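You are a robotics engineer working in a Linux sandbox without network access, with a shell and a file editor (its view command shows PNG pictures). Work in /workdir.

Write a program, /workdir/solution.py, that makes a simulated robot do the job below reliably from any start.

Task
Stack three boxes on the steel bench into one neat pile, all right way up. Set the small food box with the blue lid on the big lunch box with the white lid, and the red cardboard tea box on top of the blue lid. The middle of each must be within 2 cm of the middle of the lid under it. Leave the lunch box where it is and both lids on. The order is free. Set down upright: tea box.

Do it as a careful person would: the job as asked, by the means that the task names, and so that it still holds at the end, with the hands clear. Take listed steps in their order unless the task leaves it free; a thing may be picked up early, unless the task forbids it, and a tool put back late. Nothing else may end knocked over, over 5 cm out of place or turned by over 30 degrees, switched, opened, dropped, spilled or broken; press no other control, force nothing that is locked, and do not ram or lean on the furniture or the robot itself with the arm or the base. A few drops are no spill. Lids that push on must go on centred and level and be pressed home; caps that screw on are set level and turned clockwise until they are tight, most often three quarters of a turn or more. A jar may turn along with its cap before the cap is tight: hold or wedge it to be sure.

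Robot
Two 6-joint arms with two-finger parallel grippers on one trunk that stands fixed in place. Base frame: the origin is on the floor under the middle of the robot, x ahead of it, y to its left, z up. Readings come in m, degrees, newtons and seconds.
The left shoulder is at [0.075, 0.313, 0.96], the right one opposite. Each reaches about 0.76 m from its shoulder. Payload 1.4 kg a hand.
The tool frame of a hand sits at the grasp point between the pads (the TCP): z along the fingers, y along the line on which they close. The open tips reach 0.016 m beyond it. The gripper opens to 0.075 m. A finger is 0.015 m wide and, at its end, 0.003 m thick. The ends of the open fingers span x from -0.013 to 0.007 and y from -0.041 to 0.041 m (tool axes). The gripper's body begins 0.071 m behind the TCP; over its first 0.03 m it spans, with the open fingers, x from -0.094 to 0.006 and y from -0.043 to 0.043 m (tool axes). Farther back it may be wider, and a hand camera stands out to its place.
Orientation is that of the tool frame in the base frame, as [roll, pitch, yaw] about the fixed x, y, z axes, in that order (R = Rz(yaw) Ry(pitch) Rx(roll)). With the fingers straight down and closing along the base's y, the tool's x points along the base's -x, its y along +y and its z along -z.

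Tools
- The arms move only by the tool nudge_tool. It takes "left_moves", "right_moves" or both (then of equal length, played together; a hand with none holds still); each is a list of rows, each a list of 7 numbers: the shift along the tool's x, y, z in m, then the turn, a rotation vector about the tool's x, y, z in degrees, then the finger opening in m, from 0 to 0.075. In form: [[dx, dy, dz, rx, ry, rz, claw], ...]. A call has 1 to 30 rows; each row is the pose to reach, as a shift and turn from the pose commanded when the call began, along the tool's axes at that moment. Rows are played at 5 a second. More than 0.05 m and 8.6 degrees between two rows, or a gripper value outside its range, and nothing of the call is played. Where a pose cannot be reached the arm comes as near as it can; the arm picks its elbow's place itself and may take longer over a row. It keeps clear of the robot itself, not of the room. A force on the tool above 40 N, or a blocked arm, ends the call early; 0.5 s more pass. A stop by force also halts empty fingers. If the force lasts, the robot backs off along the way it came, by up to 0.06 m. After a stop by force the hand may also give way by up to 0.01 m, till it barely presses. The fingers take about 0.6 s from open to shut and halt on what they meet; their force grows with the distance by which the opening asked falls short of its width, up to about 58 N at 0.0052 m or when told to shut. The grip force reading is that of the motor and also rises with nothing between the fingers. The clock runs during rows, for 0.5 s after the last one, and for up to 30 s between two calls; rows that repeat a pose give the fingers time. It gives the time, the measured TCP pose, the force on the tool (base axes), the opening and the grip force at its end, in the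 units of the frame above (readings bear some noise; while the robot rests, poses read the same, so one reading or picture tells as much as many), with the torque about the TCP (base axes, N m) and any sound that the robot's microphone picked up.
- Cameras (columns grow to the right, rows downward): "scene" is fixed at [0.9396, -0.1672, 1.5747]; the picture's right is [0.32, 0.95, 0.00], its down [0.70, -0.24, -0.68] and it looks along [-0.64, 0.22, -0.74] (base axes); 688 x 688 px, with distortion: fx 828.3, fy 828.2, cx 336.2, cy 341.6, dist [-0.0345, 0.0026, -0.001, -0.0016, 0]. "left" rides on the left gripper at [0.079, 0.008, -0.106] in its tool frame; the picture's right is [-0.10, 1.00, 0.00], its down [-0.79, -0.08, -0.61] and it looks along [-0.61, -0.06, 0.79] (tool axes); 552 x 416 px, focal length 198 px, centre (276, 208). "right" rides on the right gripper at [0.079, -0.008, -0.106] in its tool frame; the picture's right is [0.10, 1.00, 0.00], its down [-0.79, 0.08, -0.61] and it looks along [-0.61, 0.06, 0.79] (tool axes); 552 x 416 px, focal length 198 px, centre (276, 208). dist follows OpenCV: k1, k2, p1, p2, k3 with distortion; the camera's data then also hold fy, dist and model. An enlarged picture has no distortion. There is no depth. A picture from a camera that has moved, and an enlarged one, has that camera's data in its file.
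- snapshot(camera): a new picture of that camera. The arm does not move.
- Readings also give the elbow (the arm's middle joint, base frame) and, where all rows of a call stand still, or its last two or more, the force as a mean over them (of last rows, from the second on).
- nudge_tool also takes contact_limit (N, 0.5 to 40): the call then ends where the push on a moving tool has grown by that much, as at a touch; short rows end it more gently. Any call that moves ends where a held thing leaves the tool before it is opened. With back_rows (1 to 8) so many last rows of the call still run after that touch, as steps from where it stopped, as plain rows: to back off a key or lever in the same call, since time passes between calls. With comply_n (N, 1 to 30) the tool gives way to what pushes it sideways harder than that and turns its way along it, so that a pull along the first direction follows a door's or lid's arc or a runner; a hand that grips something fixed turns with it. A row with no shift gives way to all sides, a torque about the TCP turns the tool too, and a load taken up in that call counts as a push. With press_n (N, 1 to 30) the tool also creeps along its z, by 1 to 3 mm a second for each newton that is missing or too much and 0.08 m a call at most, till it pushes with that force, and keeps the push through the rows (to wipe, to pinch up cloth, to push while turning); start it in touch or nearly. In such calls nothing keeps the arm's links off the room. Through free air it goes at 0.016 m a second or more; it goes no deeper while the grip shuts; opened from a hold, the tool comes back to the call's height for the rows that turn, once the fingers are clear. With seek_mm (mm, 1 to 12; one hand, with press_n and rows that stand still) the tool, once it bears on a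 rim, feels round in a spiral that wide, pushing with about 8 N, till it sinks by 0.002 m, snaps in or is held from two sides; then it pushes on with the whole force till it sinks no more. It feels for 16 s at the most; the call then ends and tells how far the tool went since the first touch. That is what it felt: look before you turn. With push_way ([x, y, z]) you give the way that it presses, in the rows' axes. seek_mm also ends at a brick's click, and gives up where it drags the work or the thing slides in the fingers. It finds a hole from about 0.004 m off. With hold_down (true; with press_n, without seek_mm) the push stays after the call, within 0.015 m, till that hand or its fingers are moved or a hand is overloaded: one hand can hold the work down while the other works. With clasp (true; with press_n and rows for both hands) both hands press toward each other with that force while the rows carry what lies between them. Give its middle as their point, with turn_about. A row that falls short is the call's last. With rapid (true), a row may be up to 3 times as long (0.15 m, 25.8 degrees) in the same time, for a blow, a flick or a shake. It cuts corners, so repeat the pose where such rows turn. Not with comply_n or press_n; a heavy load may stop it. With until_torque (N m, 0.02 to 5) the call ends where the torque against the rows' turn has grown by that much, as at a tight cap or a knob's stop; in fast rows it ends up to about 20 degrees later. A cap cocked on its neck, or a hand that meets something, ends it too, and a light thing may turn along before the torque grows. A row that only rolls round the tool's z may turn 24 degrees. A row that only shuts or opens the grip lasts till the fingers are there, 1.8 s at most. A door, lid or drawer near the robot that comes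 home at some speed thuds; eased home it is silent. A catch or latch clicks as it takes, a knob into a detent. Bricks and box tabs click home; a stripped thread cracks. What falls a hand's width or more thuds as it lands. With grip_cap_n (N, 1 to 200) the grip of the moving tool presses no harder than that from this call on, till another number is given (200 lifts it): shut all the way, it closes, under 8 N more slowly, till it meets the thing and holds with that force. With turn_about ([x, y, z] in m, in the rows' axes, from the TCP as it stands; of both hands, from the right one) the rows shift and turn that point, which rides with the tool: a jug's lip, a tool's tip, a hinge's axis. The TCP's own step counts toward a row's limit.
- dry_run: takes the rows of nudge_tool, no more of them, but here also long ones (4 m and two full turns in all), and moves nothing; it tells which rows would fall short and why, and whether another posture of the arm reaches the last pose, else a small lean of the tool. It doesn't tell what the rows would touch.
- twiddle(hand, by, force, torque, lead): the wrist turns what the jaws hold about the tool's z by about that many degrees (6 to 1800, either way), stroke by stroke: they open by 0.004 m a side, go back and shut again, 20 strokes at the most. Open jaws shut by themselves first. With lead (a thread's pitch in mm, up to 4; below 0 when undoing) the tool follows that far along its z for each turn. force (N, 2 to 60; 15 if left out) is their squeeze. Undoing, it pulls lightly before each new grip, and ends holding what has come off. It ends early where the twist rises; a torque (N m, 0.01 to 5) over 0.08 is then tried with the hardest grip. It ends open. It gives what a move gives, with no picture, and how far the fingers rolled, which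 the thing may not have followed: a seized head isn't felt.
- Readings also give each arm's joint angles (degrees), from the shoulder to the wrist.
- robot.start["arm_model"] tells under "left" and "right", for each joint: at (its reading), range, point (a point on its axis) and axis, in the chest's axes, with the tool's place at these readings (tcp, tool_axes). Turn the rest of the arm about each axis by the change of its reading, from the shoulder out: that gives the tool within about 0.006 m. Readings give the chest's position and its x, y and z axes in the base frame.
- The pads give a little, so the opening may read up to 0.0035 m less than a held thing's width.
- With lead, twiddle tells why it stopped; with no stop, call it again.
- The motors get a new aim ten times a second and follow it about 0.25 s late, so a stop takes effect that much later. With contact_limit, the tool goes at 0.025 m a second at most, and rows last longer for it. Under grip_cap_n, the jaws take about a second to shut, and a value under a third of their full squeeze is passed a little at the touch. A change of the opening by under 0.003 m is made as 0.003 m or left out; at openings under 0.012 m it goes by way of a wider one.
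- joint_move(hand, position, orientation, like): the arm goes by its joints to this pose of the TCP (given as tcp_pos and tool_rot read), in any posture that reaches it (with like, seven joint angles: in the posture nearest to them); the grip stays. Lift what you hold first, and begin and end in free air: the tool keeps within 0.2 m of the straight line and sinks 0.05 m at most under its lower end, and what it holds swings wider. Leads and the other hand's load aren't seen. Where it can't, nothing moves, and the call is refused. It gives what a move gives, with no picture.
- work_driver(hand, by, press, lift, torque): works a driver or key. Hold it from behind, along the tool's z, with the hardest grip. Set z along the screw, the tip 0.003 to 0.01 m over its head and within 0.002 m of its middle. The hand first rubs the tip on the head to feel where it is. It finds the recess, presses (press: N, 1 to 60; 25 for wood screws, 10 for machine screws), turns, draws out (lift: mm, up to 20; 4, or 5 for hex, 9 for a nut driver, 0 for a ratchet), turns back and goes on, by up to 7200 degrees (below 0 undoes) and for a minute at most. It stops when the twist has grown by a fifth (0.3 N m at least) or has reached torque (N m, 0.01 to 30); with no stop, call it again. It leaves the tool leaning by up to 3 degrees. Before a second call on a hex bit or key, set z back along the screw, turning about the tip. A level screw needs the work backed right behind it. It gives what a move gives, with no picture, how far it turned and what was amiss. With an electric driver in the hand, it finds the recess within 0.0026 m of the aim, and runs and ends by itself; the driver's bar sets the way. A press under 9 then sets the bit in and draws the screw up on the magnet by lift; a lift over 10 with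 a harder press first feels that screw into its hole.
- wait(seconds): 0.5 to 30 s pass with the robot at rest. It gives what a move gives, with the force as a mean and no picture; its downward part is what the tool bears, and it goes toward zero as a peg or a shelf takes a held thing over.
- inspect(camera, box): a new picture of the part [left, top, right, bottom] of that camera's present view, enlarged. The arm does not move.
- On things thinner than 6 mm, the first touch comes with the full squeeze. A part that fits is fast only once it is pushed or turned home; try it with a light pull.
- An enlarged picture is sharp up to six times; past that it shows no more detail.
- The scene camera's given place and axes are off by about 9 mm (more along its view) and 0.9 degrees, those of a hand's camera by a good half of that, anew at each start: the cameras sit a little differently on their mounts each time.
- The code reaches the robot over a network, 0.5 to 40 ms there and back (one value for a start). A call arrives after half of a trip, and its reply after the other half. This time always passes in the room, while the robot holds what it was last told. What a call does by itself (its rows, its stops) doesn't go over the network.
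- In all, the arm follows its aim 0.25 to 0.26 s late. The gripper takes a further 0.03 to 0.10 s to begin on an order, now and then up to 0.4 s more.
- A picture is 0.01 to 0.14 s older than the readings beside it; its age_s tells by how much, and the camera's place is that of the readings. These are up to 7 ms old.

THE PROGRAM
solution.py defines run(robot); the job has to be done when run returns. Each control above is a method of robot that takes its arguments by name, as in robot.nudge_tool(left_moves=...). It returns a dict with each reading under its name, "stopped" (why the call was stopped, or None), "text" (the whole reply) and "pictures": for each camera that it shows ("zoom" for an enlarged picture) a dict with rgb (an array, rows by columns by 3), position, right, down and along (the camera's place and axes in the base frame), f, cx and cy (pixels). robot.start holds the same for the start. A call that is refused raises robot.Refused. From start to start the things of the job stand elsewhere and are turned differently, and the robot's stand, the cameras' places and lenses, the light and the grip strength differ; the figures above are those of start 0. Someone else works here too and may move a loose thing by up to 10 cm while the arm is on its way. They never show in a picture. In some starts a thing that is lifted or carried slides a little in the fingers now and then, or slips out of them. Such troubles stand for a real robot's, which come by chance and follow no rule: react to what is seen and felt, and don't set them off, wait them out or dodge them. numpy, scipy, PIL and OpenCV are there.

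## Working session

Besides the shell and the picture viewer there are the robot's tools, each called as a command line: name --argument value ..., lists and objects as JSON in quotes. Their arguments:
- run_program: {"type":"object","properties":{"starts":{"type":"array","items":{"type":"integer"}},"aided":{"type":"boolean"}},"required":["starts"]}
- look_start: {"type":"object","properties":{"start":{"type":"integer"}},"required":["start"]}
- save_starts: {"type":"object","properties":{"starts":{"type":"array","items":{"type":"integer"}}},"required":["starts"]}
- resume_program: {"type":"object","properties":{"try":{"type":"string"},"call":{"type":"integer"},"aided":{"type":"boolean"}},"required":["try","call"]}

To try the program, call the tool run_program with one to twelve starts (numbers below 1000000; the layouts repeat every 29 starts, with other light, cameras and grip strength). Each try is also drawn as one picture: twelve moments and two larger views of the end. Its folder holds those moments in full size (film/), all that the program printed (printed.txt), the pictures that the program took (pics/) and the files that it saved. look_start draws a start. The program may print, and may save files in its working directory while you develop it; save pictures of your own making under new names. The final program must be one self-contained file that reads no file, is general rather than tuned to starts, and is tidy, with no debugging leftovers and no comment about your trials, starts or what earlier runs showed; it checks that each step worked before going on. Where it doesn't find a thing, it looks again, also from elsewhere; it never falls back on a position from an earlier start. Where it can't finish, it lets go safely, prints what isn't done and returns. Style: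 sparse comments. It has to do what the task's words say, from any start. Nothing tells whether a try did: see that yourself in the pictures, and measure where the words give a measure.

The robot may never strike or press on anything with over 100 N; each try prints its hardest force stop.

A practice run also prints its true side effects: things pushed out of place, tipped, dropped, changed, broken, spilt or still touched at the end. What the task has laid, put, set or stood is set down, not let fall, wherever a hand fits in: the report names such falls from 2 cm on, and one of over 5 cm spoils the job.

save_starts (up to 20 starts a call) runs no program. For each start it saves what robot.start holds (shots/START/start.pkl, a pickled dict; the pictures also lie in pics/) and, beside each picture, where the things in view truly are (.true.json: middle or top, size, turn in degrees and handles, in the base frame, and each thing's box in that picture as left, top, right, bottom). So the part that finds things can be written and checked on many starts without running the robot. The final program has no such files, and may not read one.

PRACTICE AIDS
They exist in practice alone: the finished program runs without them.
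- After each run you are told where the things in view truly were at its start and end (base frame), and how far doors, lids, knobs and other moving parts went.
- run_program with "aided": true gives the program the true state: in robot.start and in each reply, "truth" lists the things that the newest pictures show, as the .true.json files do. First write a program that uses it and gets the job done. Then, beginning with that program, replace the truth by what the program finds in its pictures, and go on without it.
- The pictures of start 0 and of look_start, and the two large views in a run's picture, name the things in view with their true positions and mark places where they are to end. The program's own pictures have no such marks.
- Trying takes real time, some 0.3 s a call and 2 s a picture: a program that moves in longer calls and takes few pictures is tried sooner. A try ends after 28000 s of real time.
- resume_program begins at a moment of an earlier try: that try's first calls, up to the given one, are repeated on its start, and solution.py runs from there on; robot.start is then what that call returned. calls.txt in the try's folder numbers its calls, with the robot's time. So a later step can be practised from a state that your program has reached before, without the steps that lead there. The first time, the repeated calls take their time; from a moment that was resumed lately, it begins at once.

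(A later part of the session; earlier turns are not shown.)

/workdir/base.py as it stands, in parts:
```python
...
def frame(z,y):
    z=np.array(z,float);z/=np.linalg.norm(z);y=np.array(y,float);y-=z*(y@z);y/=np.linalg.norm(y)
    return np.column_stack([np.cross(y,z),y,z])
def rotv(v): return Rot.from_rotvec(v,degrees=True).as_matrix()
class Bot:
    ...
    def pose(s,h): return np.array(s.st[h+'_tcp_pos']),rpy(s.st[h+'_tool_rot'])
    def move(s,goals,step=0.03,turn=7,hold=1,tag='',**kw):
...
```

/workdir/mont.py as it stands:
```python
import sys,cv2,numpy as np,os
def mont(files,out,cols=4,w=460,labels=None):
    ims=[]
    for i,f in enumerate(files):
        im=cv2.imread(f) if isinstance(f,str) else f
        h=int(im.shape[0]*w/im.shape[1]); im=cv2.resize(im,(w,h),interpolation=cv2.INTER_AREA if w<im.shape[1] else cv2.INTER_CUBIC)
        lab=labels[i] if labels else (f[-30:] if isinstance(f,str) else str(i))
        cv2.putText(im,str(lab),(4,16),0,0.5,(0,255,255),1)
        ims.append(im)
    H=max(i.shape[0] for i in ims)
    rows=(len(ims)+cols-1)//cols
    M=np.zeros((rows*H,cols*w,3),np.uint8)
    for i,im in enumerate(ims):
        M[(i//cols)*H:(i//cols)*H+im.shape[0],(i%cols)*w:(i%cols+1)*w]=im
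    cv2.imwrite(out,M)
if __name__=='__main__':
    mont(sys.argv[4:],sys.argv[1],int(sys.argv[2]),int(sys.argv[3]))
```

View /workdir/v/a.png

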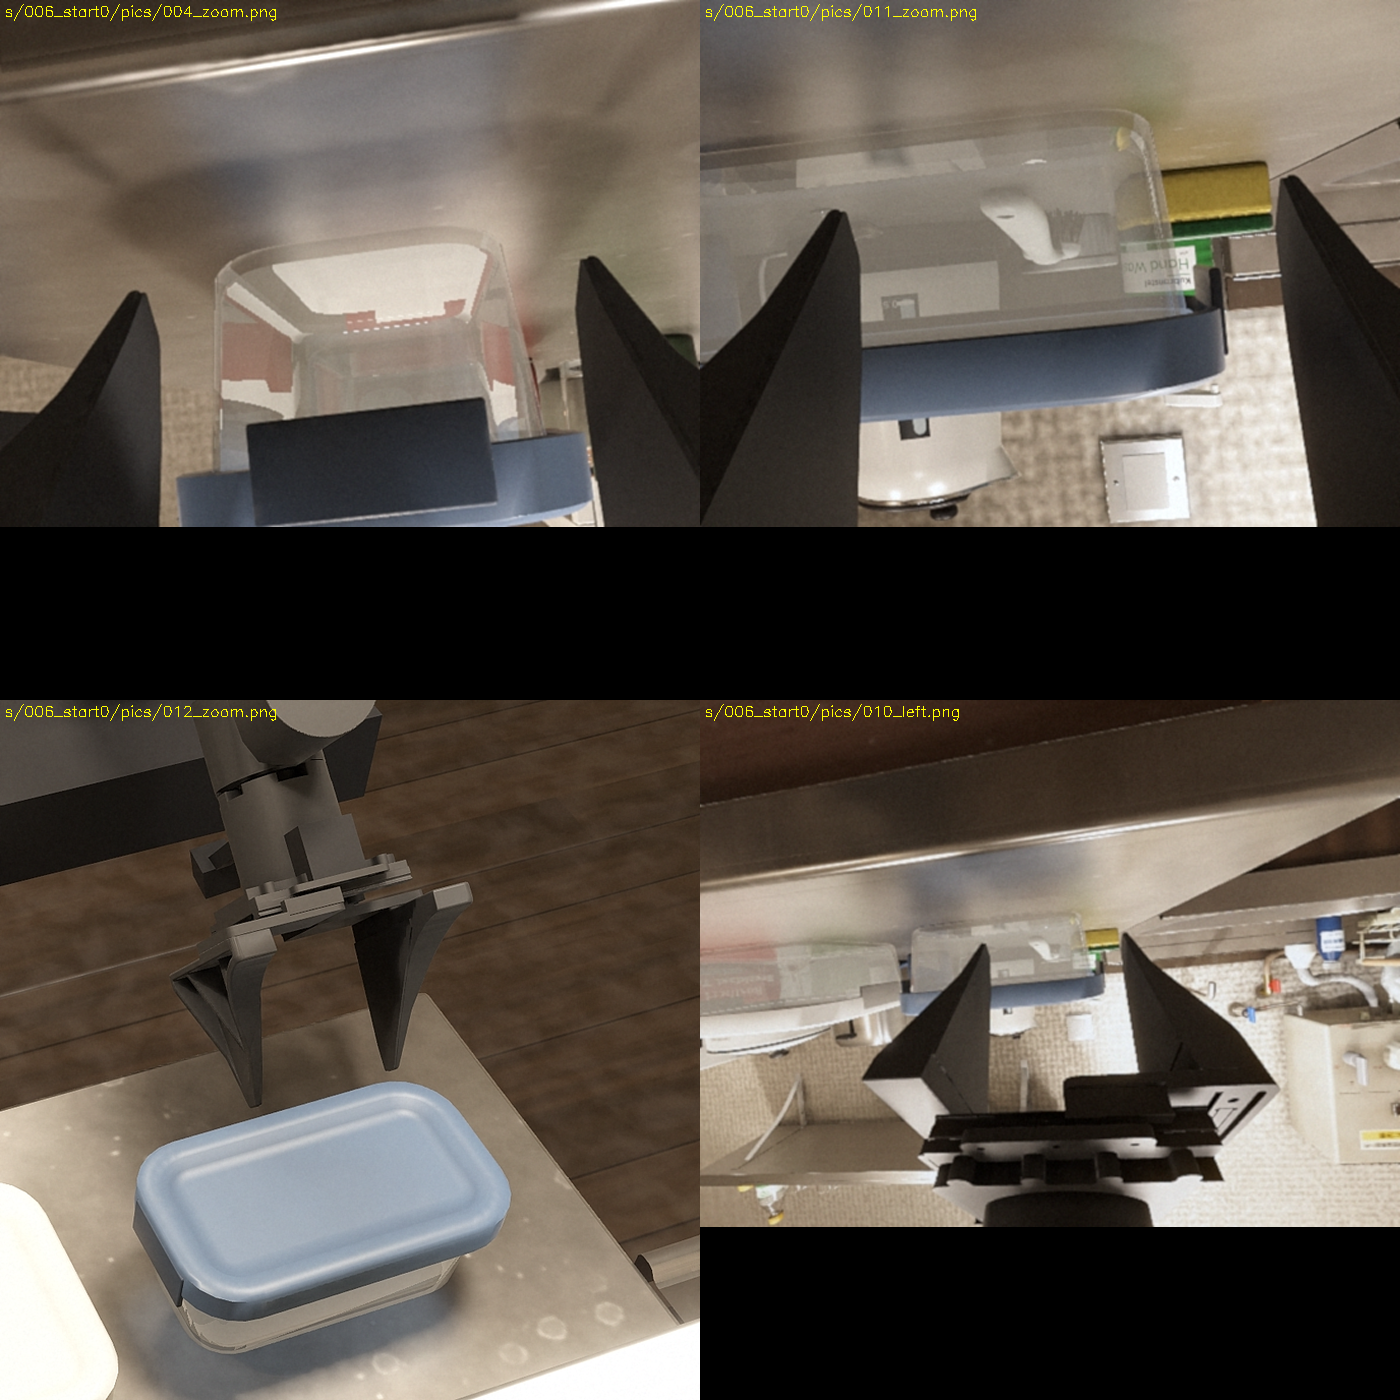

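```bash
cd /workdir && cat > kin.py <<'E'
import numpy as np
from scipy.spatial.transform import Rotation as Rot
from base import *
def turn(a,t):
    K=np.array([[0,-a[2],a[1]],[a[2],0,-a[0]],[-a[1],a[0],0]])
    return np.eye(3)+np.sin(t)*K+(1-np.cos(t))*K@K
class Model:
    J=[0,1,3,4,5,6]
    def __init__(s,start,hand):
        m=start['arm_model'][hand];J=s.J
        cp=np.array(start['chest position']);cR=np.array(start['chest axes']).T
        s.at=np.array(m['at'])[J];ax=np.array(m['axis'])[J]@cR.T;s.ax=ax/np.linalg.norm(ax,axis=1)[:,None];s.pt=np.array(m['point'])[J]@cR.T+cp;s.rg=np.array(m['range'])[J]
        s.p0=cR@m['tcp']+cp;s.R0=Rot.from_matrix(cR@np.array(m['tool_axes']).T).as_matrix()
    def fk(s,q):
        R=np.eye(3);t=np.zeros(3);P=[];A=[]
        for a,pt,d in zip(s.ax,s.pt,np.radians(q-s.at)):
            P.append(R@pt+t);A.append(R@a);r=turn(a,d)
            t=R@(pt-r@pt)+t;R=R@r
        return R@s.p0+t,R@s.R0,np.array(P),np.array(A)
    def jac(s,q):
        p,R,P,A=s.fk(q);return np.vstack([np.cross(A,p-P).T,A.T])
    def ik(s,p,R,q0=None):
        q=np.array(s.at if q0 is None else q0,float)
        for i in range(60):
            pp,RR,P,A=s.fk(q)
            e=np.r_[p-pp,0.2*Rot.from_matrix(R@RR.T).as_rotvec()]
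            if np.linalg.norm(e)<1e-4: break
            Jm=np.vstack([np.cross(A,pp-P).T,0.2*A.T])
            dq=np.degrees(np.linalg.solve(Jm.T@Jm+2e-4*np.eye(6),Jm.T@e))
            q=np.clip(q+dq*min(1,20/np.abs(dq).max()),s.rg[:,0],s.rg[:,1]);q[2]=max(q[2],15)
        return q,np.linalg.norm(e)
E
cat > t1.py <<'E'
import pickle,numpy as np
from kin import *
st=pickle.load(open('shots/0/start.pkl','rb'))
L=Model(st,'left');Rm=Model(st,'right')
R0=np.diag([-1.,1,-1])
def s(M,p,R):
    q,e=M.ik(np.array(p),R);return ('%-30s'%str([int(v) for v in q])) if e<1e-3 else '%-30s'%('X %.3f '%e+str([int(v) for v in q[2:]]))
print('tea place, aligned, right hand; lean 30,45,60,70')
for c in [(0.44,-0.06),(0.49,-0.01),(0.49,0.04),(0.54,0.04),(0.54,-0.06)]:
    print(c,*[s(Rm,[*c,0.995],rotv([0,0,90])@rotv([0,-l,0])@R0) for l in (30,45,60,70)])
print('tea place left hand')
for c in [(0.44,-0.06),(0.49,-0.01),(0.49,0.04),(0.54,0.04)]:
    print(c,*[s(L,[*c,0.995],rotv([0,0,-90])@rotv([0,-l,0])@R0) for l in (30,45,60,70)])
print('tea pick')
for c in [(0.366,-0.186),(0.387,-0.31),(0.396,-0.387),(0.51,-0.17),(0.505,-0.318),(0.45,-0.48)]:
    print(c,*[s(Rm,[*c,0.85],rotv([0,-l,0])@R0) for l in (30,45,60,70)])
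for roll in (25,35,45):
  print('clasp right roll',roll,'; pitch 0,15,30,45')
  for c in [(0.43,0.17,0.87),(0.48,0.22,0.87),(0.53,0.27,0.87),(0.53,0.27,0.96),(0.54,0.04,0.96),(0.44,-0.06,0.96)]:
    print(c,*[s(Rm,[c[0],c[1]-0.07,c[2]],rotv([roll,0,0])@rotv([0,-l,0])@R0) for l in (0,15,30,45)])
  print('clasp left')
  for c in [(0.43,0.17,0.87),(0.53,0.27,0.87),(0.53,0.27,0.96),(0.54,0.04,0.96),(0.44,-0.06,0.96),(0.49,-0.06,0.96)]:
    print(c,*[s(L,[c[0],c[1]+0.07,c[2]],rotv([-roll,0,0])@rotv([0,-l,0])@R0) for l in (0,15,30,45)])
E
python3 t1.py
```

```text
tea place, aligned, right hand; lean 30,45,60,70
(0.44, -0.06) [27, 32, 60, 72, 63, -59]      [22, 25, 75, 58, 49, -60]      [17, 20, 88, 43, 34, -58]      [14, 18, 97, 28, 24, -52]     
(0.49, -0.01) X 0.016 [15, 88, 64, -56]      [25, 43, 46, 66, 50, -56]      [21, 34, 68, 44, 36, -51]      [19, 31, 81, 25, 27, -44]     
(0.49, 0.04) X 0.066 [15, 88, 65, -50]      [30, 52, 30, 70, 52, -50]      [26, 38, 63, 39, 39, -44]      [24, 34, 77, 18, 31, -36]     
(0.54, 0.04) X 0.132 [15, 88, 65, -51]      X 0.068 [15, 77, 51, -50]      [24, 57, 28, 58, 37, -47]      [22, 47, 55, 30, 29, -39]     
(0.54, -0.06) X 0.049 [15, 88, 62, -62]      X 0.022 [15, 87, 47, -64]      [13, 48, 43, 65, 32, -63]      [11, 43, 58, 48, 23, -58]     
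tea place left hand
(0.44, -0.06) X 0.015 [15, 86, 67, -45]      [35, 37, 57, 54, 54, -44]      [32, 28, 79, 28, 42, -38]      [29, 25, 92, 8, 35, -30]      
(0.49, -0.01) X 0.034 [15, 88, 64, -53]      [27, 46, 41, 67, 51, -53]      [23, 35, 67, 42, 37, -48]      [21, 32, 80, 22, 28, -41]     
(0.49, 0.04) X 0.022 [15, 88, 63, -59]      [21, 40, 51, 67, 49, -60]      [17, 33, 70, 48, 34, -57]      [15, 30, 81, 32, 25, -51]     
(0.54, 0.04) X 0.064 [15, 88, 62, -60]      X 0.029 [15, 85, 48, -61]      [16, 49, 42, 62, 33, -60]      [13, 43, 59, 43, 24, -54]     
tea pick
(0.366, -0.186) [23, 4, 133, 14, 101, 20]      [27, -1, 147, -7, 109, 20]     [31, 0, 161, -36, 117, 17]     [34, 9, 168, -63, 122, 13]    
(0.387, -0.31) [-2, 3, 134, 11, 88, -1]       [-2, -3, 150, -11, 88, -1]     [-2, -2, 164, -42, 87, -1]     [-3, 9, 172, -71, 87, -1]     
(0.396, -0.387) [-16, 8, 129, 13, 81, -14]     [-19, 1, 144, -9, 76, -13]     [-22, 2, 158, -39, 70, -11]    [-24, 12, 165, -66, 67, -8]   
(0.51, -0.17) [17, 31, 95, 23, 98, 15]       [19, 24, 114, -2, 103, 14]     [21, 23, 129, -31, 108, 11]    [22, 27, 136, -52, 111, 8]    
(0.505, -0.318) [-2, 26, 104, 19, 88, -2]      [-2, 19, 122, -7, 87, -2]      [-3, 19, 137, -36, 87, -1]     [-3, 23, 144, -58, 86, -1]    
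(0.45, -0.48) [-27, 25, 106, 21, 76, -24]    [-30, 18, 122, -2, 68, -22]    [-33, 18, 136, -30, 61, -18]   [-35, 23, 143, -52, 56, -13]  
clasp right roll 25 ; pitch 0,15,30,45
(0.43, 0.17, 0.87) [38, 63, 36, 63, 70, 41]       [41, 46, 68, 36, 82, 46]       [45, 37, 86, 17, 95, 50]       [49, 33, 99, 0, 110, 51]      
(0.48, 0.22, 0.87) X 0.116 [15, 74, 71, 45]       X 0.024 [15, 62, 82, 47]       [45, 55, 54, 31, 95, 50]       [49, 48, 73, 10, 109, 50]     
(0.53, 0.27, 0.87) X 0.240 [15, 77, 72, 49]       X 0.166 [15, 63, 83, 49]       X 0.088 [15, 50, 95, 50]       [48, 78, 15, 38, 109, 50]     
(0.53, 0.27, 0.96) X 0.274 [15, 88, 71, 51]       X 0.209 [15, 74, 83, 50]       X 0.137 [15, 61, 95, 50]       X 0.061 [15, 48, 109, 49]     
(0.54, 0.04, 0.96) X 0.093 [15, 88, 66, 26]       X 0.006 [15, 76, 73, 29]       [24, 37, 66, 38, 82, 33]       [27, 27, 88, 14, 93, 36]      
(0.44, -0.06, 0.96) [13, 36, 65, 72, 65, 14]       [14, 20, 88, 49, 70, 21]       [16, 8, 107, 27, 77, 27]       [20, 0, 123, 7, 87, 31]       
clasp left
(0.43, 0.17, 0.87) [-1, 36, 85, 58, 65, -1]       [-1, 22, 106, 35, 65, 4]       [-1, 11, 124, 11, 67, 11]      [0, 4, 141, -13, 72, 17]      
(0.53, 0.27, 0.87) X 0.033 [15, 88, 65, -12]      [-13, 49, 62, 58, 62, -7]      [-14, 34, 89, 28, 61, 0]       [-15, 26, 111, 0, 61, 6]      
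(0.53, 0.27, 0.96) X 0.069 [15, 88, 65, -10]      [-13, 51, 38, 80, 62, -7]      [-14, 30, 75, 47, 61, 0]       [-15, 18, 99, 18, 61, 6]      
(0.54, 0.04, 0.96) X 0.052 [15, 88, 65, 16]       [13, 49, 42, 66, 70, 20]       [15, 30, 76, 36, 77, 26]       [17, 20, 97, 11, 86, 30]      
(0.44, -0.06, 0.96) [27, 47, 46, 74, 67, 29]       [29, 30, 74, 48, 76, 36]       [33, 19, 94, 28, 88, 40]       [37, 11, 109, 9, 101, 43]     
(0.49, -0.06, 0.96) X 0.032 [15, 88, 67, 28]       [26, 42, 54, 57, 75, 33]       [29, 28, 80, 32, 85, 37]       [33, 20, 98, 11, 98, 40]      
clasp right roll 35 ; pitch 0,15,30,45
(0.43, 0.17, 0.87) [36, 55, 57, 45, 62, 41]       [39, 42, 81, 21, 74, 48]       [43, 34, 96, 3, 88, 53]        [47, 32, 107, -12, 104, 55]   
(0.48, 0.22, 0.87) X 0.064 [15, 64, 63, 45]       [39, 61, 44, 38, 75, 49]       [43, 49, 70, 15, 89, 53]       [47, 45, 84, -2, 104, 55]     
(0.53, 0.27, 0.87) X 0.191 [15, 65, 65, 50]       X 0.115 [15, 53, 76, 52]       X 0.024 [15, 41, 89, 53]       [47, 63, 49, 13, 104, 54]     
(0.53, 0.27, 0.96) X 0.225 [15, 75, 64, 52]       X 0.155 [15, 63, 76, 53]       X 0.079 [15, 51, 89, 54]       [47, 65, 26, 35, 104, 54]     
(0.54, 0.04, 0.96) X 0.076 [15, 86, 56, 25]       [19, 50, 43, 56, 64, 31]       [21, 34, 75, 27, 74, 37]       [25, 25, 95, 4, 86, 41]       
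(0.44, -0.06, 0.96) [9, 34, 71, 67, 55, 12]        [10, 19, 93, 42, 60, 21]       [12, 7, 112, 20, 67, 30]       [16, -1, 128, 0, 78, 36]      
clasp left
(0.43, 0.17, 0.87) [-4, 38, 85, 59, 55, -5]       [-5, 24, 106, 34, 54, 3]       [-6, 13, 125, 8, 56, 13]       [-5, 7, 142, -18, 62, 22]     
(0.53, 0.27, 0.87) X 0.041 [15, 88, 56, -15]      [-16, 53, 58, 61, 52, -9]      [-17, 37, 88, 29, 51, 0]       [-18, 28, 110, -2, 52, 12]    
(0.53, 0.27, 0.96) X 0.076 [15, 88, 55, -13]      [-16, 55, 33, 84, 52, -9]      [-17, 33, 74, 47, 51, 0]       [-18, 20, 100, 16, 52, 12]    
(0.54, 0.04, 0.96) X 0.039 [15, 88, 55, 15]       [10, 44, 53, 56, 60, 22]       [12, 29, 83, 27, 67, 30]       [14, 19, 103, 3, 77, 35]      
(0.44, -0.06, 0.96) [24, 41, 60, 61, 58, 29]       [26, 26, 85, 37, 67, 37]       [30, 15, 102, 17, 79, 43]      [34, 9, 116, 0, 94, 47]       
(0.49, -0.06, 0.96) X 0.002 [15, 84, 57, 26]       [23, 37, 67, 44, 66, 35]       [26, 25, 89, 21, 77, 41]       [30, 18, 105, 1, 90, 45]      
clasp right roll 45 ; pitch 0,15,30,45
(0.43, 0.17, 0.87) [34, 50, 70, 29, 54, 43]       [36, 39, 91, 6, 67, 52]        [40, 33, 105, -10, 82, 57]     [46, 32, 114, -26, 99, 60]    
(0.48, 0.22, 0.87) X 0.012 [15, 55, 55, 45]       [38, 55, 62, 19, 67, 53]       [41, 47, 81, 0, 82, 57]        [45, 44, 92, -16, 99, 60]     
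(0.53, 0.27, 0.87) X 0.148 [15, 53, 57, 53]       X 0.061 [15, 42, 69, 55]       [41, 67, 43, 17, 83, 58]       [45, 59, 62, -2, 99, 60]      
(0.53, 0.27, 0.96) X 0.177 [15, 63, 57, 55]       X 0.102 [15, 51, 69, 56]       X 0.011 [15, 42, 83, 58]       [45, 54, 51, 14, 99, 60]      
(0.54, 0.04, 0.96) X 0.042 [15, 80, 47, 25]       [17, 45, 58, 42, 54, 34]       [19, 32, 84, 15, 65, 42]       [22, 24, 101, -5, 79, 48]     
(0.44, -0.06, 0.96) [7, 34, 76, 62, 45, 9]         [7, 18, 99, 35, 49, 23]        [8, 7, 117, 11, 58, 34]        [12, 0, 132, -9, 70, 42]      
clasp left
(0.43, 0.17, 0.87) [-7, 41, 84, 61, 45, -11]      [-9, 27, 106, 33, 44, 1]       [-10, 17, 126, 3, 46, 15]      [-9, 11, 143, -26, 52, 28]    
(0.53, 0.27, 0.87) X 0.051 [15, 88, 47, -19]      [-19, 58, 53, 66, 43, -11]     [-20, 41, 86, 29, 41, 2]       [-20, 32, 109, -5, 44, 18]    
(0.53, 0.27, 0.96) X 0.084 [15, 88, 46, -16]      X 0.009 [27, 88, 43, -11]      [-20, 35, 74, 47, 41, 2]       [-20, 22, 100, 12, 44, 18]    
(0.54, 0.04, 0.96) X 0.029 [15, 88, 45, 13]       [8, 42, 62, 47, 50, 24]        [9, 28, 89, 17, 58, 35]        [12, 19, 108, -5, 70, 42]     
(0.44, -0.06, 0.96) [22, 37, 71, 50, 49, 29]       [23, 23, 94, 25, 58, 40]       [27, 14, 110, 5, 71, 48]       [32, 8, 123, -11, 87, 53]     
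(0.49, -0.06, 0.96) [19, 52, 44, 63, 48, 27]       [21, 34, 77, 32, 57, 38]       [24, 23, 97, 9, 69, 46]        [28, 17, 112, -9, 83, 51]     
```

```bash
cd /workdir && cat > exp.py <<'E'
R0=np.diag([-1.,1,-1])
def truth(robot,names=('food box','lid','lunch box')):
    r=robot.snapshot(camera='scene')
    print('   T',' | '.join('%s %s y%s t%s'%(t['name'],t['centre'],t['yaw'],t['tilt']) for t in r['truth'] if t['name'] in names))
def run(robot):
    b=Bot(robot)
    tr={t['name']:t for t in robot.start['truth']}
    c=np.array(tr['food box']['centre']);c[2]=0.868
    L=np.array(tr['lunch box']['centre']);L[2]=0.868
    w=0.06
    Rs={'left':rotv([-35,0,0])@rotv([0,-28,0])@R0,'right':rotv([35,0,0])@rotv([0,-28,0])@R0}
    sg={'left':1,'right':-1}
    def goal(c,out,up):
        g={}
        for h,s in sg.items():
            R=Rs[h]
            tip=c+[0.006,s*(0.085-0.008+out),-w*np.sin(np.radians(35))+up]
            g[h]=(tip-R@[0,s*w/2,0.016],R,w)
        return g
    b.move(goal(c,0.02,0.09),tag='pre')
    b.move(goal(c,0.015,0.04),tag='pre')
    robot.snapshot(camera='left');robot.snapshot(camera='right')
    b.move(goal(c,0.015,0.004),tag='down',step=0.01)
    truth(robot)
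    for o in (0.005,0.0):
        b.move(goal(c,o,0.004),tag='in',step=0.005)
    truth(robot)
    def rel(d,**kw): b.move({h:(b.pose(h)[0]+np.array(d)*[1,1,1]+[0,-s*kw.get('sq',0),0],) for h,s in sg.items()},step=0.01,tag=kw.get('tag',''))
    for i in range(3):
        rel([0,0,0],sq=0.004,tag='sq')
    truth(robot)
    robot.snapshot(camera='left');robot.snapshot(camera='right')
    rel([0,0,0.03],tag='lift');truth(robot)
    rel([0,0,0.06],tag='lift');truth(robot)
    rel((L-c)/2,tag='carry');truth(robot)
    rel((L-c)/2,tag='carry');truth(robot)
    robot.snapshot(camera='left');robot.snapshot(camera='right')
    rel([0,0,-0.022],tag='lower');truth(robot)
    rel([0,0,0],sq=-0.03,tag='free');truth(robot)
    rel([0,0,0.06],tag='up');truth(robot)
E
cat base.py exp.py > solution.py
```

```text
(no output)
```

run_program --starts '[5]' --aided true

```text
start 5: the program ran to its end; ended at 28 s after 31 calls; force stops 0; side effects: none; picture: runs/007_start5/film.png
truly, at the start (base frame, m): food box middle [0.43, 0.22, 0.83], turned -90.0 degrees; lid middle [0.44, -0.01, 0.861], turned -90.0 degrees; tea box middle [0.382, -0.176, 0.839], turned 0.0 degrees; lid middle [0.43, 0.22, 0.859], turned -90.0 degrees; handleless tea cup middle [0.585, -0.335, 0.839], turned -90.0 degrees; tumbler middle [0.6, -0.25, 0.846], turned -90.0 degrees; teapot lid middle [0.62, -0.458, 0.903], turned 80.0 degrees; mug middle [0.6, -0.125, 0.847], turned -70.0 degrees; teapot middle [0.62, -0.46, 0.847], turned 80.0 degrees; lunch box middle [0.44, -0.01, 0.831], turned -90.0 degrees; top bench unit drawer middle [0.597, -0.022, 0.688], slid to 0.0 (shut 0.0, open 0.605); mug middle [0.66, -0.01, 0.847], turned -120.0 degrees; measuring jug middle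 [0.8, -0.385, 0.862], turned 10.0 degrees; toaster lever middle [0.806, -0.21, 0.926], slid to -0.0 (shut 0.0, open 0.076); handleless tea cup middle [0.755, -0.055, 0.839], turned -90.0 degrees; toaster middle [0.837, -0.21, 0.895], turned -90.0 degrees
truly, at the end (base frame, m): food box middle [0.424, 0.197, 0.83], turned -96.0 degrees; lid middle [0.44, -0.024, 0.861], turned -87.0 degrees; tea box middle [0.382, -0.176, 0.839], turned 0.0 degrees; lid middle [0.424, 0.197, 0.859], turned -96.0 degrees; lunch box middle [0.44, -0.024, 0.831], turned -87.0 degrees; mug middle [0.6, -0.125, 0.847], turned -70.0 degrees; tumbler middle [0.6, -0.25, 0.846], turned -90.0 degrees; mug middle [0.66, -0.01, 0.847], turned -120.0 degrees; teaspoon middle [0.64, 0.13, 0.807], turned -10.0 degrees; handleless tea cup middle [0.585, -0.335, 0.839], turned -90.0 degrees; handleless tea cup middle [0.755, -0.055, 0.839], turned -90.0 degrees; sponge middle [0.62, 0.315, 0.816]; kettle switch middle [0.763, 0.043, 0.838], turned to 0.0 degrees (shut 0.0, open 14.0); dish brush middle [0.69, 0.23, 0.82], turned 0.0 degrees; toaster lever middle [0.806, -0.21, 0.926], slid to -0.0 (shut 0.0, open 0.076); teapot lid middle [0.62, -0.458, 0.903], turned 80.0 degrees
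truly, parts that move: top bench unit drawer slides from 0 (shut) to 605 (open) mm: 0 at the start, 0 to 0 on the way, 0 at the end; toaster lever slides from 0 (shut) to 76 (open) mm: -0 at the start, -0 to -0 on the way, -0 at the end; soap dispenser pump slides from 0 (shut) to 13 (open) mm: -0 at the start, -0 to -0 on the way, -0 at the end; kettle lid turns from 0 (shut) to 82 (open) degrees: -0 at the start, -0 to -0 on the way, -0 at the end; second bench unit drawer slides from 0 (shut) to 605 (open) mm: 0 at the start, 0 to 0 on the way, 0 at the end; kettle switch turns from 0 (shut) to 14 (open) degrees: 0 at the start, 0 to 0 on the way, 0 at the end
lift     l 16.0 [0.4273, 0.2742, 0.9468] [-143.3, 22.5, -163.1] F [0.0, 1.0, -2.1] w 0.0601 0.7 q [-11, 9, 0, 111, 35, 56, 6] 
lift     r 16.0 [0.421, 0.1557, 0.9046] [149.4, 20.2, 165.2] F [1.1, -1.0, -2.6] w 0.0601 0.4 q [49, 45, 0, 66, 33, 92, 57] 
   T food box [0.423, 0.223, 0.876] y-94.0 t26 | lid [0.441, -0.009, 0.861] y-88.0 t0 | lid [0.422, 0.21, 0.902] y-94.0 t26 | lunch box [0.441, -0.009, 0.831] y-88.0 t0
carry    l 19.2 [0.4312, 0.1566, 0.9579] [-141.8, 22.8, -163.3] F [1.7, 0.7, 1.3] w 0.06 0.0 q [8, 6, 0, 113, 24, 64, 26] 
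carry    r 19.2 [0.4261, 0.0504, 0.9146] [147.1, 20.4, 164.5] F [3.2, 3.7, 1.3] w 0.06 0.1 q [38, 27, 0, 94, 21, 85, 49] 
   T food box [0.424, 0.197, 0.83] y-96.0 t0 | lid [0.441, -0.009, 0.861] y-88.0 t0 | lid [0.424, 0.197, 0.859] y-96.0 t0 | lunch box [0.441, -0.009, 0.831] y-88.0 t0
carry    l 22.4 [0.4335, 0.0431, 0.9582] [-142.2, 22.6, -163.4] F [-5.4, 3.2, -0.5] w 0.06 0.1 q [26, 13, 0, 106, 20, 76, 40] 
carry    r 22.4 [0.4331, -0.0639, 0.9148] [146.8, 20.5, 164.4] F [4.0, 1.3, 0.3] w 0.06 0.0 q [24, 16, 0, 109, 18, 76, 38] 
   T food box [0.424, 0.197, 0.83] y-96.0 t0 | lid [0.441, -0.009, 0.861] y-88.0 t0 | lid [0.424, 0.197, 0.859] y-96.0 t0 | lunch box [0.441, -0.009, 0.831] y-88.0 t0
lower    l 23.9 [0.4371, 0.0409, 0.9412] [-141.5, 23.3, -163.2] F [0.7, 0.9, 2.2] w 0.06 0.0 q [26, 14, 0, 108, 15, 76, 40] 
lower    r 23.9 [0.4336, -0.0642, 0.9013] [146.1, 21.3, 164.2] F [-0.1, 0.5, 1.9] w 0.06 0.1 q [24, 17, 0, 112, 14, 76, 38] 
   T food box [0.424, 0.197, 0.83] y-96.0 t0 | lid [0.441, -0.009, 0.861] y-88.0 t0 | lid [0.424, 0.197, 0.859] y-96.0 t0 | lunch box [0.441, -0.009, 0.831] y-88.0 t0
free     l 25.3 [0.4386, 0.0689, 0.9333] [-142.3, 22.8, -162.9] F [2.8, -2.1, -0.1] w 0.06 0.0 q [22, 13, 0, 111, 15, 74, 37] 
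free     r 25.3 [0.4346, -0.0903, 0.8977] [145.5, 20.9, 164.4] F [7.6, 3.6, 1.4] w 0.06 0.0 q [20, 16, 0, 114, 13, 73, 34] 
   T food box [0.424, 0.197, 0.83] y-96.0 t0 | lid [0.44, -0.024, 0.861] y-87.0 t0 | lid [0.424, 0.197, 0.859] y-96.0 t0 | lunch box [0.44, -0.024, 0.831] y-87.0 t0
up       l 27.5 [0.4364, 0.0712, 0.9883] [-142.6, 22.5, -163.1] F [0.2, -0.5, -2.0] w 0.06 0.1 q [22, 10, 0, 102, 28, 74, 37] 
up       r 27.5 [0.4306, -0.0935, 0.949] [146.5, 19.9, 164.7] F [0.6, 0.2, -3.1] w 0.06 0.1 q [19, 12, 0, 106, 27, 73, 34] 
   T food box [0.424, 0.197, 0.83] y-96.0 t0 | lid [0.44, -0.024, 0.861] y-87.0 t0 | lid [0.424, 0.197, 0.859] y-96.0 t0 | lunch box [0.44, -0.024, 0.831] y-87.0 t0
```

```bash
cd /workdir && d=$(ls -d runs/* | tail -1); cat $d/printed.txt; ls $d/pics/*.png
```

```text
pre      l 3.8 [0.4306, 0.3037, 0.9551] [-142.3, 23.1, -163.1] F [-0.2, 0.9, 1.3] w 0.06 0.0 q [-16, 11, 0, 106, 40, 52, 0] 
pre      r 3.8 [0.4266, 0.1375, 0.9543] [141.8, 22.5, 163.5] F [-4.1, -3.9, -0.6] w 0.06 0.1 q [46, 35, 0, 75, 26, 89, 55] 
pre      l 4.9 [0.4285, 0.2937, 0.9025] [-141.3, 22.8, -162.8] F [2.0, 2.0, 1.7] w 0.06 0.1 q [-15, 14, 0, 116, 26, 52, 2] 
pre      r 4.9 [0.4317, 0.1458, 0.9083] [141.0, 23.0, 162.7] F [-0.4, -1.3, 0.9] w 0.06 0.0 q [46, 39, 0, 80, 16, 90, 56] 
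down     l 6.7 [0.4275, 0.294, 0.867] [-141.4, 22.1, -163.1] F [0.2, 1.3, 1.1] w 0.06 0.0 q [-15, 18, 0, 119, 20, 52, 2] 
down     r 6.7 [0.4323, 0.1499, 0.8798] [139.3, 23.5, 162.3] F [0.2, 1.4, 4.5] w 0.06 0.0 q [47, 41, 0, 85, 8, 89, 56] 
   T food box [0.43, 0.22, 0.83] y-90.0 t0 | lid [0.44, -0.01, 0.862] y-90.0 t0 | lid [0.43, 0.22, 0.859] y-90.0 t0 | lunch box [0.44, -0.01, 0.832] y-90.0 t0
in       l 8.1 [0.4267, 0.2858, 0.8634] [-141.1, 22.1, -163.2] F [2.1, 1.2, 0.3] w 0.06 0.0 q [-14, 18, 0, 120, 18, 52, 3] 
in       r 8.1 [0.4324, 0.1563, 0.8761] [139.5, 23.2, 162.1] F [-3.5, -4.2, 5.9] w 0.0598 0.1 q [47, 43, 0, 83, 9, 90, 56] 
in       l 9.5 [0.4284, 0.2835, 0.8611] [-142.7, 22.6, -162.9] F [2.7, 2.6, -1.4] w 0.0601 0.8 q [-13, 18, 0, 121, 16, 54, 4] 
in       r 9.5 [0.4326, 0.1599, 0.8728] [141.0, 23.2, 162.1] F [-4.3, -5.5, 6.7] w 0.0598 0.1 q [48, 44, 0, 80, 11, 91, 57] 
   T food box [0.43, 0.222, 0.83] y-90.0 t0 | lid [0.44, -0.008, 0.863] y-90.0 t1 | lid [0.43, 0.222, 0.859] y-90.0 t0 | lunch box [0.44, -0.009, 0.833] y-90.0 t1
sq       l 10.5 [0.4294, 0.2838, 0.8608] [-143.4, 23.0, -162.9] F [3.2, 3.7, -1.3] w 0.0602 0.9 q [-13, 17, 0, 121, 15, 55, 5] 
sq       r 10.5 [0.4323, 0.1625, 0.872] [141.3, 23.2, 162.2] F [-2.9, -5.0, 7.5] w 0.0598 0.1 q [48, 44, 0, 79, 12, 91, 57] 
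sq       l 11.4 [0.4306, 0.2832, 0.8603] [-144.1, 23.5, -162.8] F [4.2, 5.3, -0.6] w 0.0602 1.8 q [-12, 17, 0, 122, 15, 56, 5] 
sq       r 11.4 [0.4326, 0.1634, 0.8712] [142.1, 23.2, 162.4] F [-3.6, -7.0, 7.5] w 0.0598 0.0 q [48, 45, 0, 78, 13, 92, 57] 
sq       l 12.4 [0.4317, 0.2827, 0.8601] [-144.6, 23.9, -162.7] F [2.7, 5.8, -0.7] w 0.0604 2.0 q [-12, 17, 0, 122, 14, 57, 6] 
sq       r 12.4 [0.433, 0.1643, 0.8702] [142.9, 23.3, 162.4] F [-3.6, -6.9, 7.5] w 0.0598 0.1 q [48, 46, 0, 77, 15, 92, 57] 
   T food box [0.432, 0.223, 0.83] y-91.0 t0 | lid [0.44, -0.004, 0.868] y-90.0 t5 | lid [0.432, 0.223, 0.859] y-91.0 t0 | lunch box [0.44, -0.007, 0.838] y-90.0 t5
lift     l 14.0 [0.4239, 0.2769, 0.8836] [-144.2, 22.2, -163.1] F [0.5, 1.4, -2.9] w 0.0601 0.8 q [-12, 14, 0, 120, 21, 56, 6] 
lift     r 14.0 [0.4275, 0.1577, 0.8722] [146.3, 22.0, 163.6] F [-5.4, -8.3, 1.1] w 0.0602 1.3 q [48, 46, 0, 74, 21, 93, 57] 
   T food box [0.424, 0.219, 0.841] y-91.0 t9 | lid [0.441, -0.009, 0.861] y-88.0 t0 | lid [0.425, 0.215, 0.87] y-91.0 t9 | lunch box [0.441, -0.009, 0.831] y-88.0 t0
lift     l 16.0 [0.4273, 0.2742, 0.9468] [-143.3, 22.5, -163.1] F [0.0, 1.0, -2.1] w 0.0601 0.7 q [-11, 9, 0, 111, 35, 56, 6] 
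lift     r 16.0 [0.421, 0.1557, 0.9046] [149.4, 20.2, 165.2] F [1.1, -1.0, -2.6] w 0.0601 0.4 q [49, 45, 0, 66, 33, 92, 57] 
   T food box [0.423, 0.223, 0.876] y-94.0 t26 | lid [0.441, -0.009, 0.861] y-88.0 t0 | lid [0.422, 0.21, 0.902] y-94.0 t26 | lunch box [0.441, -0.009, 0.831] y-88.0 t0
carry    l 19.2 [0.4312, 0.1566, 0.9579] [-141.8, 22.8, -163.3] F [1.7, 0.7, 1.3] w 0.06 0.0 q [8, 6, 0, 113, 24, 64, 26] 
carry    r 19.2 [0.4261, 0.0504, 0.9146] [147.1, 20.4, 164.5] F [3.2, 3.7, 1.3] w 0.06 0.1 q [38, 27, 0, 94, 21, 85, 49] 
   T food box [0.424, 0.197, 0.83] y-96.0 t0 | lid [0.441, -0.009, 0.861] y-88.0 t0 | lid [0.424, 0.197, 0.859] y-96.0 t0 | lunch box [0.441, -0.009, 0.831] y-88.0 t0
carry    l 22.4 [0.4335, 0.0431, 0.9582] [-142.2, 22.6, -163.4] F [-5.4, 3.2, -0.5] w 0.06 0.1 q [26, 13, 0, 106, 20, 76, 40] 
carry    r 22.4 [0.4331, -0.0639, 0.9148] [146.8, 20.5, 164.4] F [4.0, 1.3, 0.3] w 0.06 0.0 q [24, 16, 0, 109, 18, 76, 38] 
   T food box [0.424, 0.197, 0.83] y-96.0 t0 | lid [0.441, -0.009, 0.861] y-88.0 t0 | lid [0.424, 0.197, 0.859] y-96.0 t0 | lunch box [0.441, -0.009, 0.831] y-88.0 t0
lower    l 23.9 [0.4371, 0.0409, 0.9412] [-141.5, 23.3, -163.2] F [0.7, 0.9, 2.2] w 0.06 0.0 q [26, 14, 0, 108, 15, 76, 40] 
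lower    r 23.9 [0.4336, -0.0642, 0.9013] [146.1, 21.3, 164.2] F [-0.1, 0.5, 1.9] w 0.06 0.1 q [24, 17, 0, 112, 14, 76, 38] 
   T food box [0.424, 0.197, 0.83] y-96.0 t0 | lid [0.441, -0.009, 0.861] y-88.0 t0 | lid [0.424, 0.197, 0.859] y-96.0 t0 | lunch box [0.441, -0.009, 0.831] y-88.0 t0
free     l 25.3 [0.4386, 0.0689, 0.9333] [-142.3, 22.8, -162.9] F [2.8, -2.1, -0.1] w 0.06 0.0 q [22, 13, 0, 111, 15, 74, 37] 
free     r 25.3 [0.4346, -0.0903, 0.8977] [145.5, 20.9, 164.4] F [7.6, 3.6, 1.4] w 0.06 0.0 q [20, 16, 0, 114, 13, 73, 34] 
   T food box [0.424, 0.197, 0.83] y-96.0 t0 | lid [0.44, -0.024, 0.861] y-87.0 t0 | lid [0.424, 0.197, 0.859] y-96.0 t0 | lunch box [0.44, -0.024, 0.831] y-87.0 t0
up       l 27.5 [0.4364, 0.0712, 0.9883] [-142.6, 22.5, -163.1] F [0.2, -0.5, -2.0] w 0.06 0.1 q [22, 10, 0, 102, 28, 74, 37] 
up       r 27.5 [0.4306, -0.0935, 0.949] [146.5, 19.9, 164.7] F [0.6, 0.2, -3.1] w 0.06 0.1 q [19, 12, 0, 106, 27, 73, 34] 
   T food box [0.424, 0.197, 0.83] y-96.0 t0 | lid [0.44, -0.024, 0.861] y-87.0 t0 | lid [0.424, 0.197, 0.859] y-96.0 t0 | lunch box [0.44, -0.024, 0.831] y-87.0 t0
runs/007_start5/pics/000_left.png
runs/007_start5/pics/000_right.png
runs/007_start5/pics/000_scene.png
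runs/007_start5/pics/003_left.png
runs/007_start5/pics/004_right.png
runs/007_start5/pics/007_scene.png
runs/007_start5/pics/010_scene.png
runs/007_start5/pics/014_scene.png
runs/007_start5/pics/015_left.png
runs/007_start5/pics/016_right.png
runs/007_start5/pics/018_scene.png
runs/007_start5/pics/020_scene.png
runs/007_start5/pics/022_scene.png
runs/007_start5/pics/024_scene.png
runs/007_start5/pics/025_left.png
runs/007_start5/pics/026_right.png
runs/007_start5/pics/028_scene.png
runs/007_start5/pics/030_scene.png
runs/007_start5/pics/032_scene.png
```

```bash
cd /workdir && d=runs/007_start5/pics; python3 - <<'E'
import cv2
from mont import mont
d='runs/007_start5/pics/'
ims=[cv2.imread(d+f)[250:620,230:688] for f in('007_scene.png','014_scene.png','020_scene.png')]+[cv2.imread(d+f) for f in('004_right.png','016_right.png','015_left.png')]
mont(ims,'v/a.png',3,560)
E
```

```text
(no output)
```

View /workdir/v/a.png

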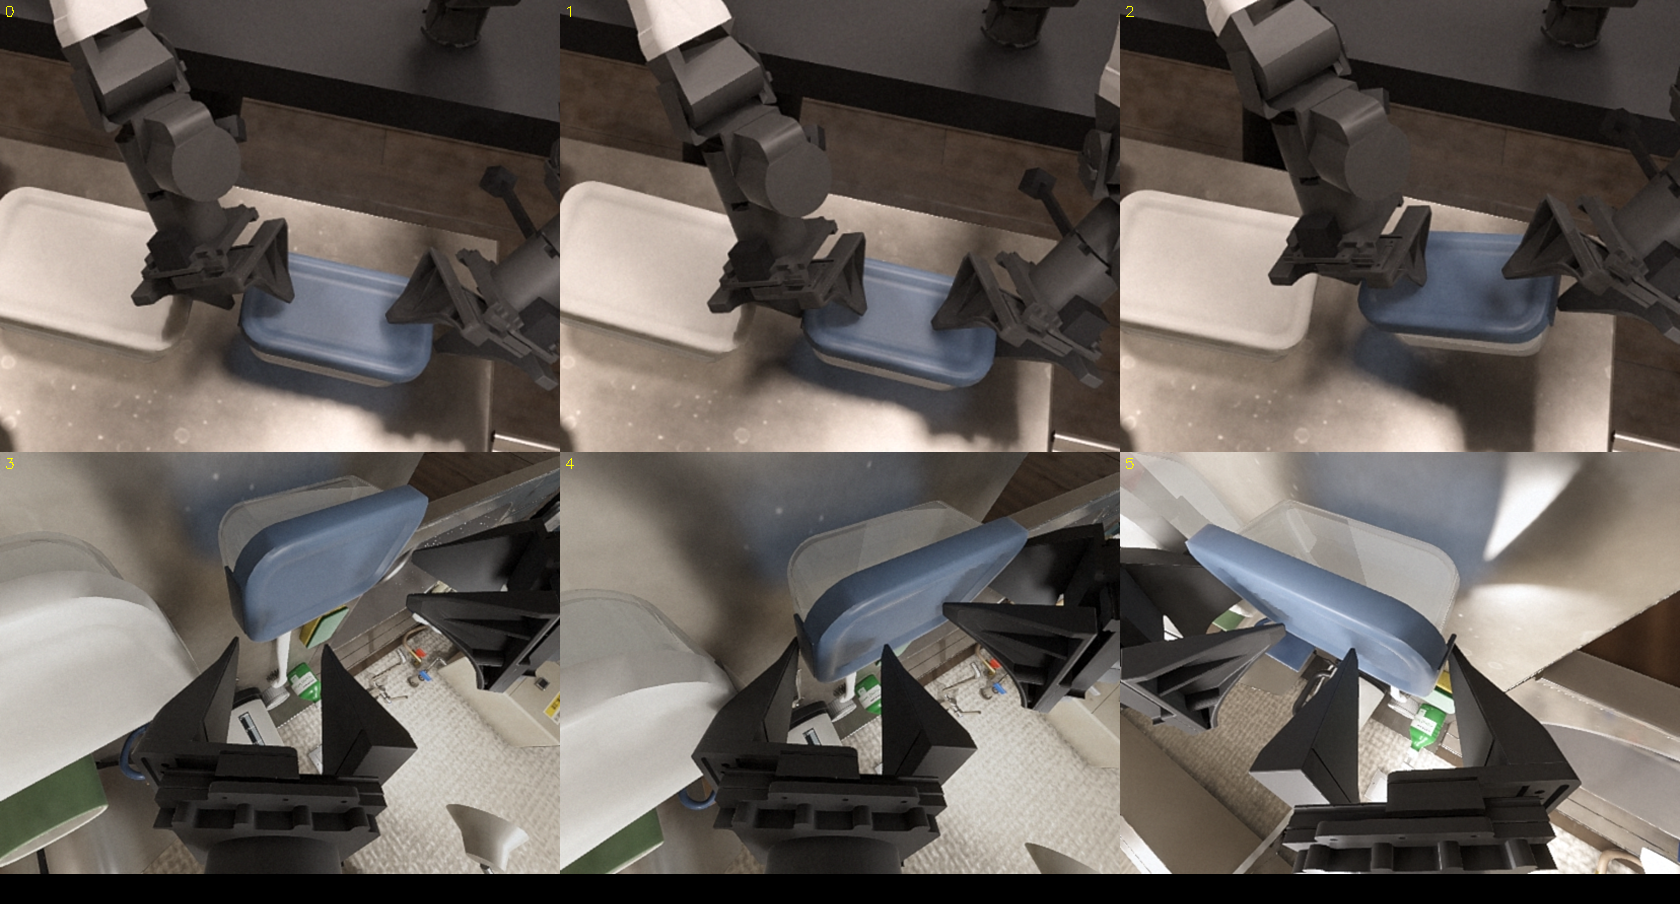

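```bash
cd /workdir && cat >> base.py <<'E'
import sys,json
_log=open('log.txt','w')
def print(*a,**k):
    _log.write(' '.join(str(x) for x in a)+'\n');_log.flush()
def project(cam,P):
    d=np.asarray(P,float)-cam['position'];z=d@cam['along'];x=d@cam['right']/z;y=d@cam['down']/z
    if 'dist' in cam:
        k1,k2,p1,p2,k3=cam['dist'];r2=x*x+y*y;k=1+k1*r2+k2*r2**2+k3*r2**3
        x,y=x*k+2*p1*x*y+p2*(r2+2*x*x),y*k+p1*(r2+2*y*y)+2*p2*x*y
    return np.stack([cam['cx']+cam['f']*x,cam['cy']+cam.get('fy',cam['f'])*y],-1)
R0=np.diag([-1.,1,-1])
def truth(robot,names=('food box','lid','lunch box')):
    r=robot.snapshot(camera='scene')
    print('   T',' | '.join('%s %s y%s t%s'%(t['name'][:4],t['centre'],t['yaw'],t['tilt']) for t in r['truth'] if t['name'] in names))
E
cat > exp.py <<'E'
def run(robot):
    b=Bot(robot)
    cam=robot.start['pictures']['scene']
    p=np.array([0.42,-0.10,1.04])
    b.move({'right':(b.pose('right')[0]+[0,0,0.08],)})
    v=cam['position']-p;v/=np.linalg.norm(v)
    z=np.array([1,0.1,-0.3]);z-=v*(z@v)
    for name,R in (('A',frame(z,v)),('B',frame(z,np.cross(v,z)))):
        for w in (0.075,0.0):
            b.move({'right':(p,R,w)},hold=4,tag=name);b.move({'right':(p,R,w)},tag=name)
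            pp,RR=b.pose('right')
            u=project(cam,pp+RR@[-0.01,0,-0.07])
            r=robot.inspect(camera='scene',box=[int(max(0,u[0]-125)),int(max(0,u[1]-125)),int(u[0]+125),int(u[1]+125)])
            robot.inspect(camera='right',box=[138,104,414,312])
            print('POSE',json.dumps([pp.tolist(),RR.tolist()]))
E
cat base.py exp.py > solution.py
```

```text
(no output)
```

run_program --starts '[24]' --aided true

```text
start 24: the program ran to its end; ended at 16 s after 17 calls; force stops 0; side effects: none; picture: runs/008_start24/film.png
truly, at the start (base frame, m): food box middle [0.48, 0.22, 0.83], turned -90.0 degrees; lid middle [0.49, -0.01, 0.861], turned -90.0 degrees; tea box middle [0.469, -0.196, 0.839], turned 0.0 degrees; lid middle [0.48, 0.22, 0.859], turned -90.0 degrees; handleless tea cup middle [0.635, -0.335, 0.839], turned -90.0 degrees; tumbler middle [0.65, -0.25, 0.846], turned -90.0 degrees; lunch box middle [0.49, -0.01, 0.831], turned -90.0 degrees; teapot lid middle [0.67, -0.458, 0.903], turned 80.0 degrees; mug middle [0.65, -0.125, 0.847], turned -70.0 degrees; teapot middle [0.67, -0.46, 0.847], turned 80.0 degrees; toaster browning dial middle [0.747, -0.24, 0.838], turned to 100.0 degrees (shut 0.0, open 250.0); toaster cancel button middle [0.75, -0.18, 0.838], slid to -0.0 (shut 0.0, open 0.002); top bench unit drawer middle [0.647, -0.022, 0.688], slid to 0.0 (shut 0.0, open 0.605); mug middle [0.71, -0.01, 0.847], turned -120.0 degrees
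truly, at the end (base frame, m): food box middle [0.48, 0.22, 0.83], turned -90.0 degrees; lid middle [0.49, -0.01, 0.861], turned -90.0 degrees; tea box middle [0.469, -0.196, 0.839], turned 0.0 degrees; lid middle [0.48, 0.22, 0.859], turned -90.0 degrees; lunch box middle [0.49, -0.01, 0.831], turned -90.0 degrees; mug middle [0.65, -0.125, 0.847], turned -70.0 degrees; tumbler middle [0.65, -0.25, 0.846], turned -90.0 degrees; mug middle [0.71, -0.01, 0.847], turned -120.0 degrees; handleless tea cup middle [0.635, -0.335, 0.839], turned -90.0 degrees; toaster cancel button middle [0.75, -0.18, 0.838], slid to -0.0 (shut 0.0, open 0.002); toaster browning dial middle [0.747, -0.24, 0.838], turned to 100.0 degrees (shut 0.0, open 250.0); top bench unit drawer middle [0.647, -0.022, 0.688], slid to 0.0 (shut 0.0, open 0.605); teaspoon middle [0.69, 0.13, 0.807], turned -10.0 degrees; handleless tea cup middle [0.805, -0.055, 0.839], turned -90.0 degrees
truly, parts that move: toaster browning dial turns from 0 (shut) to 250 (open) degrees: 100 at the start, 100 to 100 on the way, 100 at the end; toaster cancel button slides from 0 (shut) to 2 (open) mm: -0 at the start, -0 to -0 on the way, -0 at the end; top bench unit drawer slides from 0 (shut) to 605 (open) mm: 0 at the start, 0 to 0 on the way, 0 at the end
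```

```bash
cd /workdir && d=$(ls -d runs/* | tail -1); ls $d $d/pics/*.png; grep -v POSE $d/log.txt
```

```text
runs/008_start24/pics/000_left.png
runs/008_start24/pics/000_right.png
runs/008_start24/pics/000_scene.png
runs/008_start24/pics/005_zoom.png
runs/008_start24/pics/006_zoom.png
runs/008_start24/pics/009_zoom.png
runs/008_start24/pics/010_zoom.png
runs/008_start24/pics/014_zoom.png
runs/008_start24/pics/015_zoom.png
runs/008_start24/pics/018_zoom.png
runs/008_start24/pics/019_zoom.png

runs/008_start24:
calls.txt
film
film.png
log.txt
pics
printed.txt
solution.py
         r 1.4 [0.396, -0.3029, 0.9587] [-179.7, -0.8, -179.9] F [0.6, 0.0, -0.9] w 0.075 0.0 q [0, 25, 0, 79, 77, 90, 0] 
A        r 5.1 [0.42, -0.0995, 1.0509] [111.6, 49.9, 114.8] F [0.2, 0.5, 1.8] w 0.075 0.1 q [36, -16, 0, 136, -14, 117, 45] 
A        r 6.0 [0.4196, -0.1004, 1.0393] [113.7, 49.6, 116.0] F [-1.5, -0.7, 2.5] w 0.075 0.1 q [36, -15, 0, 137, -15, 117, 46] 
A        r 7.6 [0.4199, -0.0997, 1.0388] [113.5, 49.0, 115.8] F [-1.0, -0.2, 1.4] w 0.0 42.5 q [36, -15, 0, 137, -15, 117, 46] 
A        r 8.5 [0.4199, -0.0995, 1.0395] [113.4, 49.2, 116.2] F [-1.3, 0.2, 0.4] w 0.0 42.3 q [36, -15, 0, 137, -15, 116, 46] 
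B        r 12.5 [0.422, -0.1008, 1.04] [-108.9, 37.1, -93.8] F [-0.8, -2.6, 0.8] w 0.0745 0.0 q [46, -7, 0, 131, -16, 126, -40] 
B        r 13.4 [0.4208, -0.0999, 1.0403] [-108.8, 36.9, -93.7] F [0.2, -0.1, 1.1] w 0.0745 0.0 q [46, -7, 0, 131, -16, 127, -40] 
B        r 15.0 [0.4195, -0.1002, 1.0383] [-109.3, 36.0, -93.9] F [0.9, -1.1, 0.0] w 0.0 42.7 q [46, -7, 0, 131, -15, 127, -40] 
B        r 15.9 [0.4203, -0.0997, 1.0397] [-108.8, 36.6, -93.6] F [0.8, 1.4, 0.9] w 0.0 42.5 q [46, -7, 0, 131, -16, 127, -40] 
```

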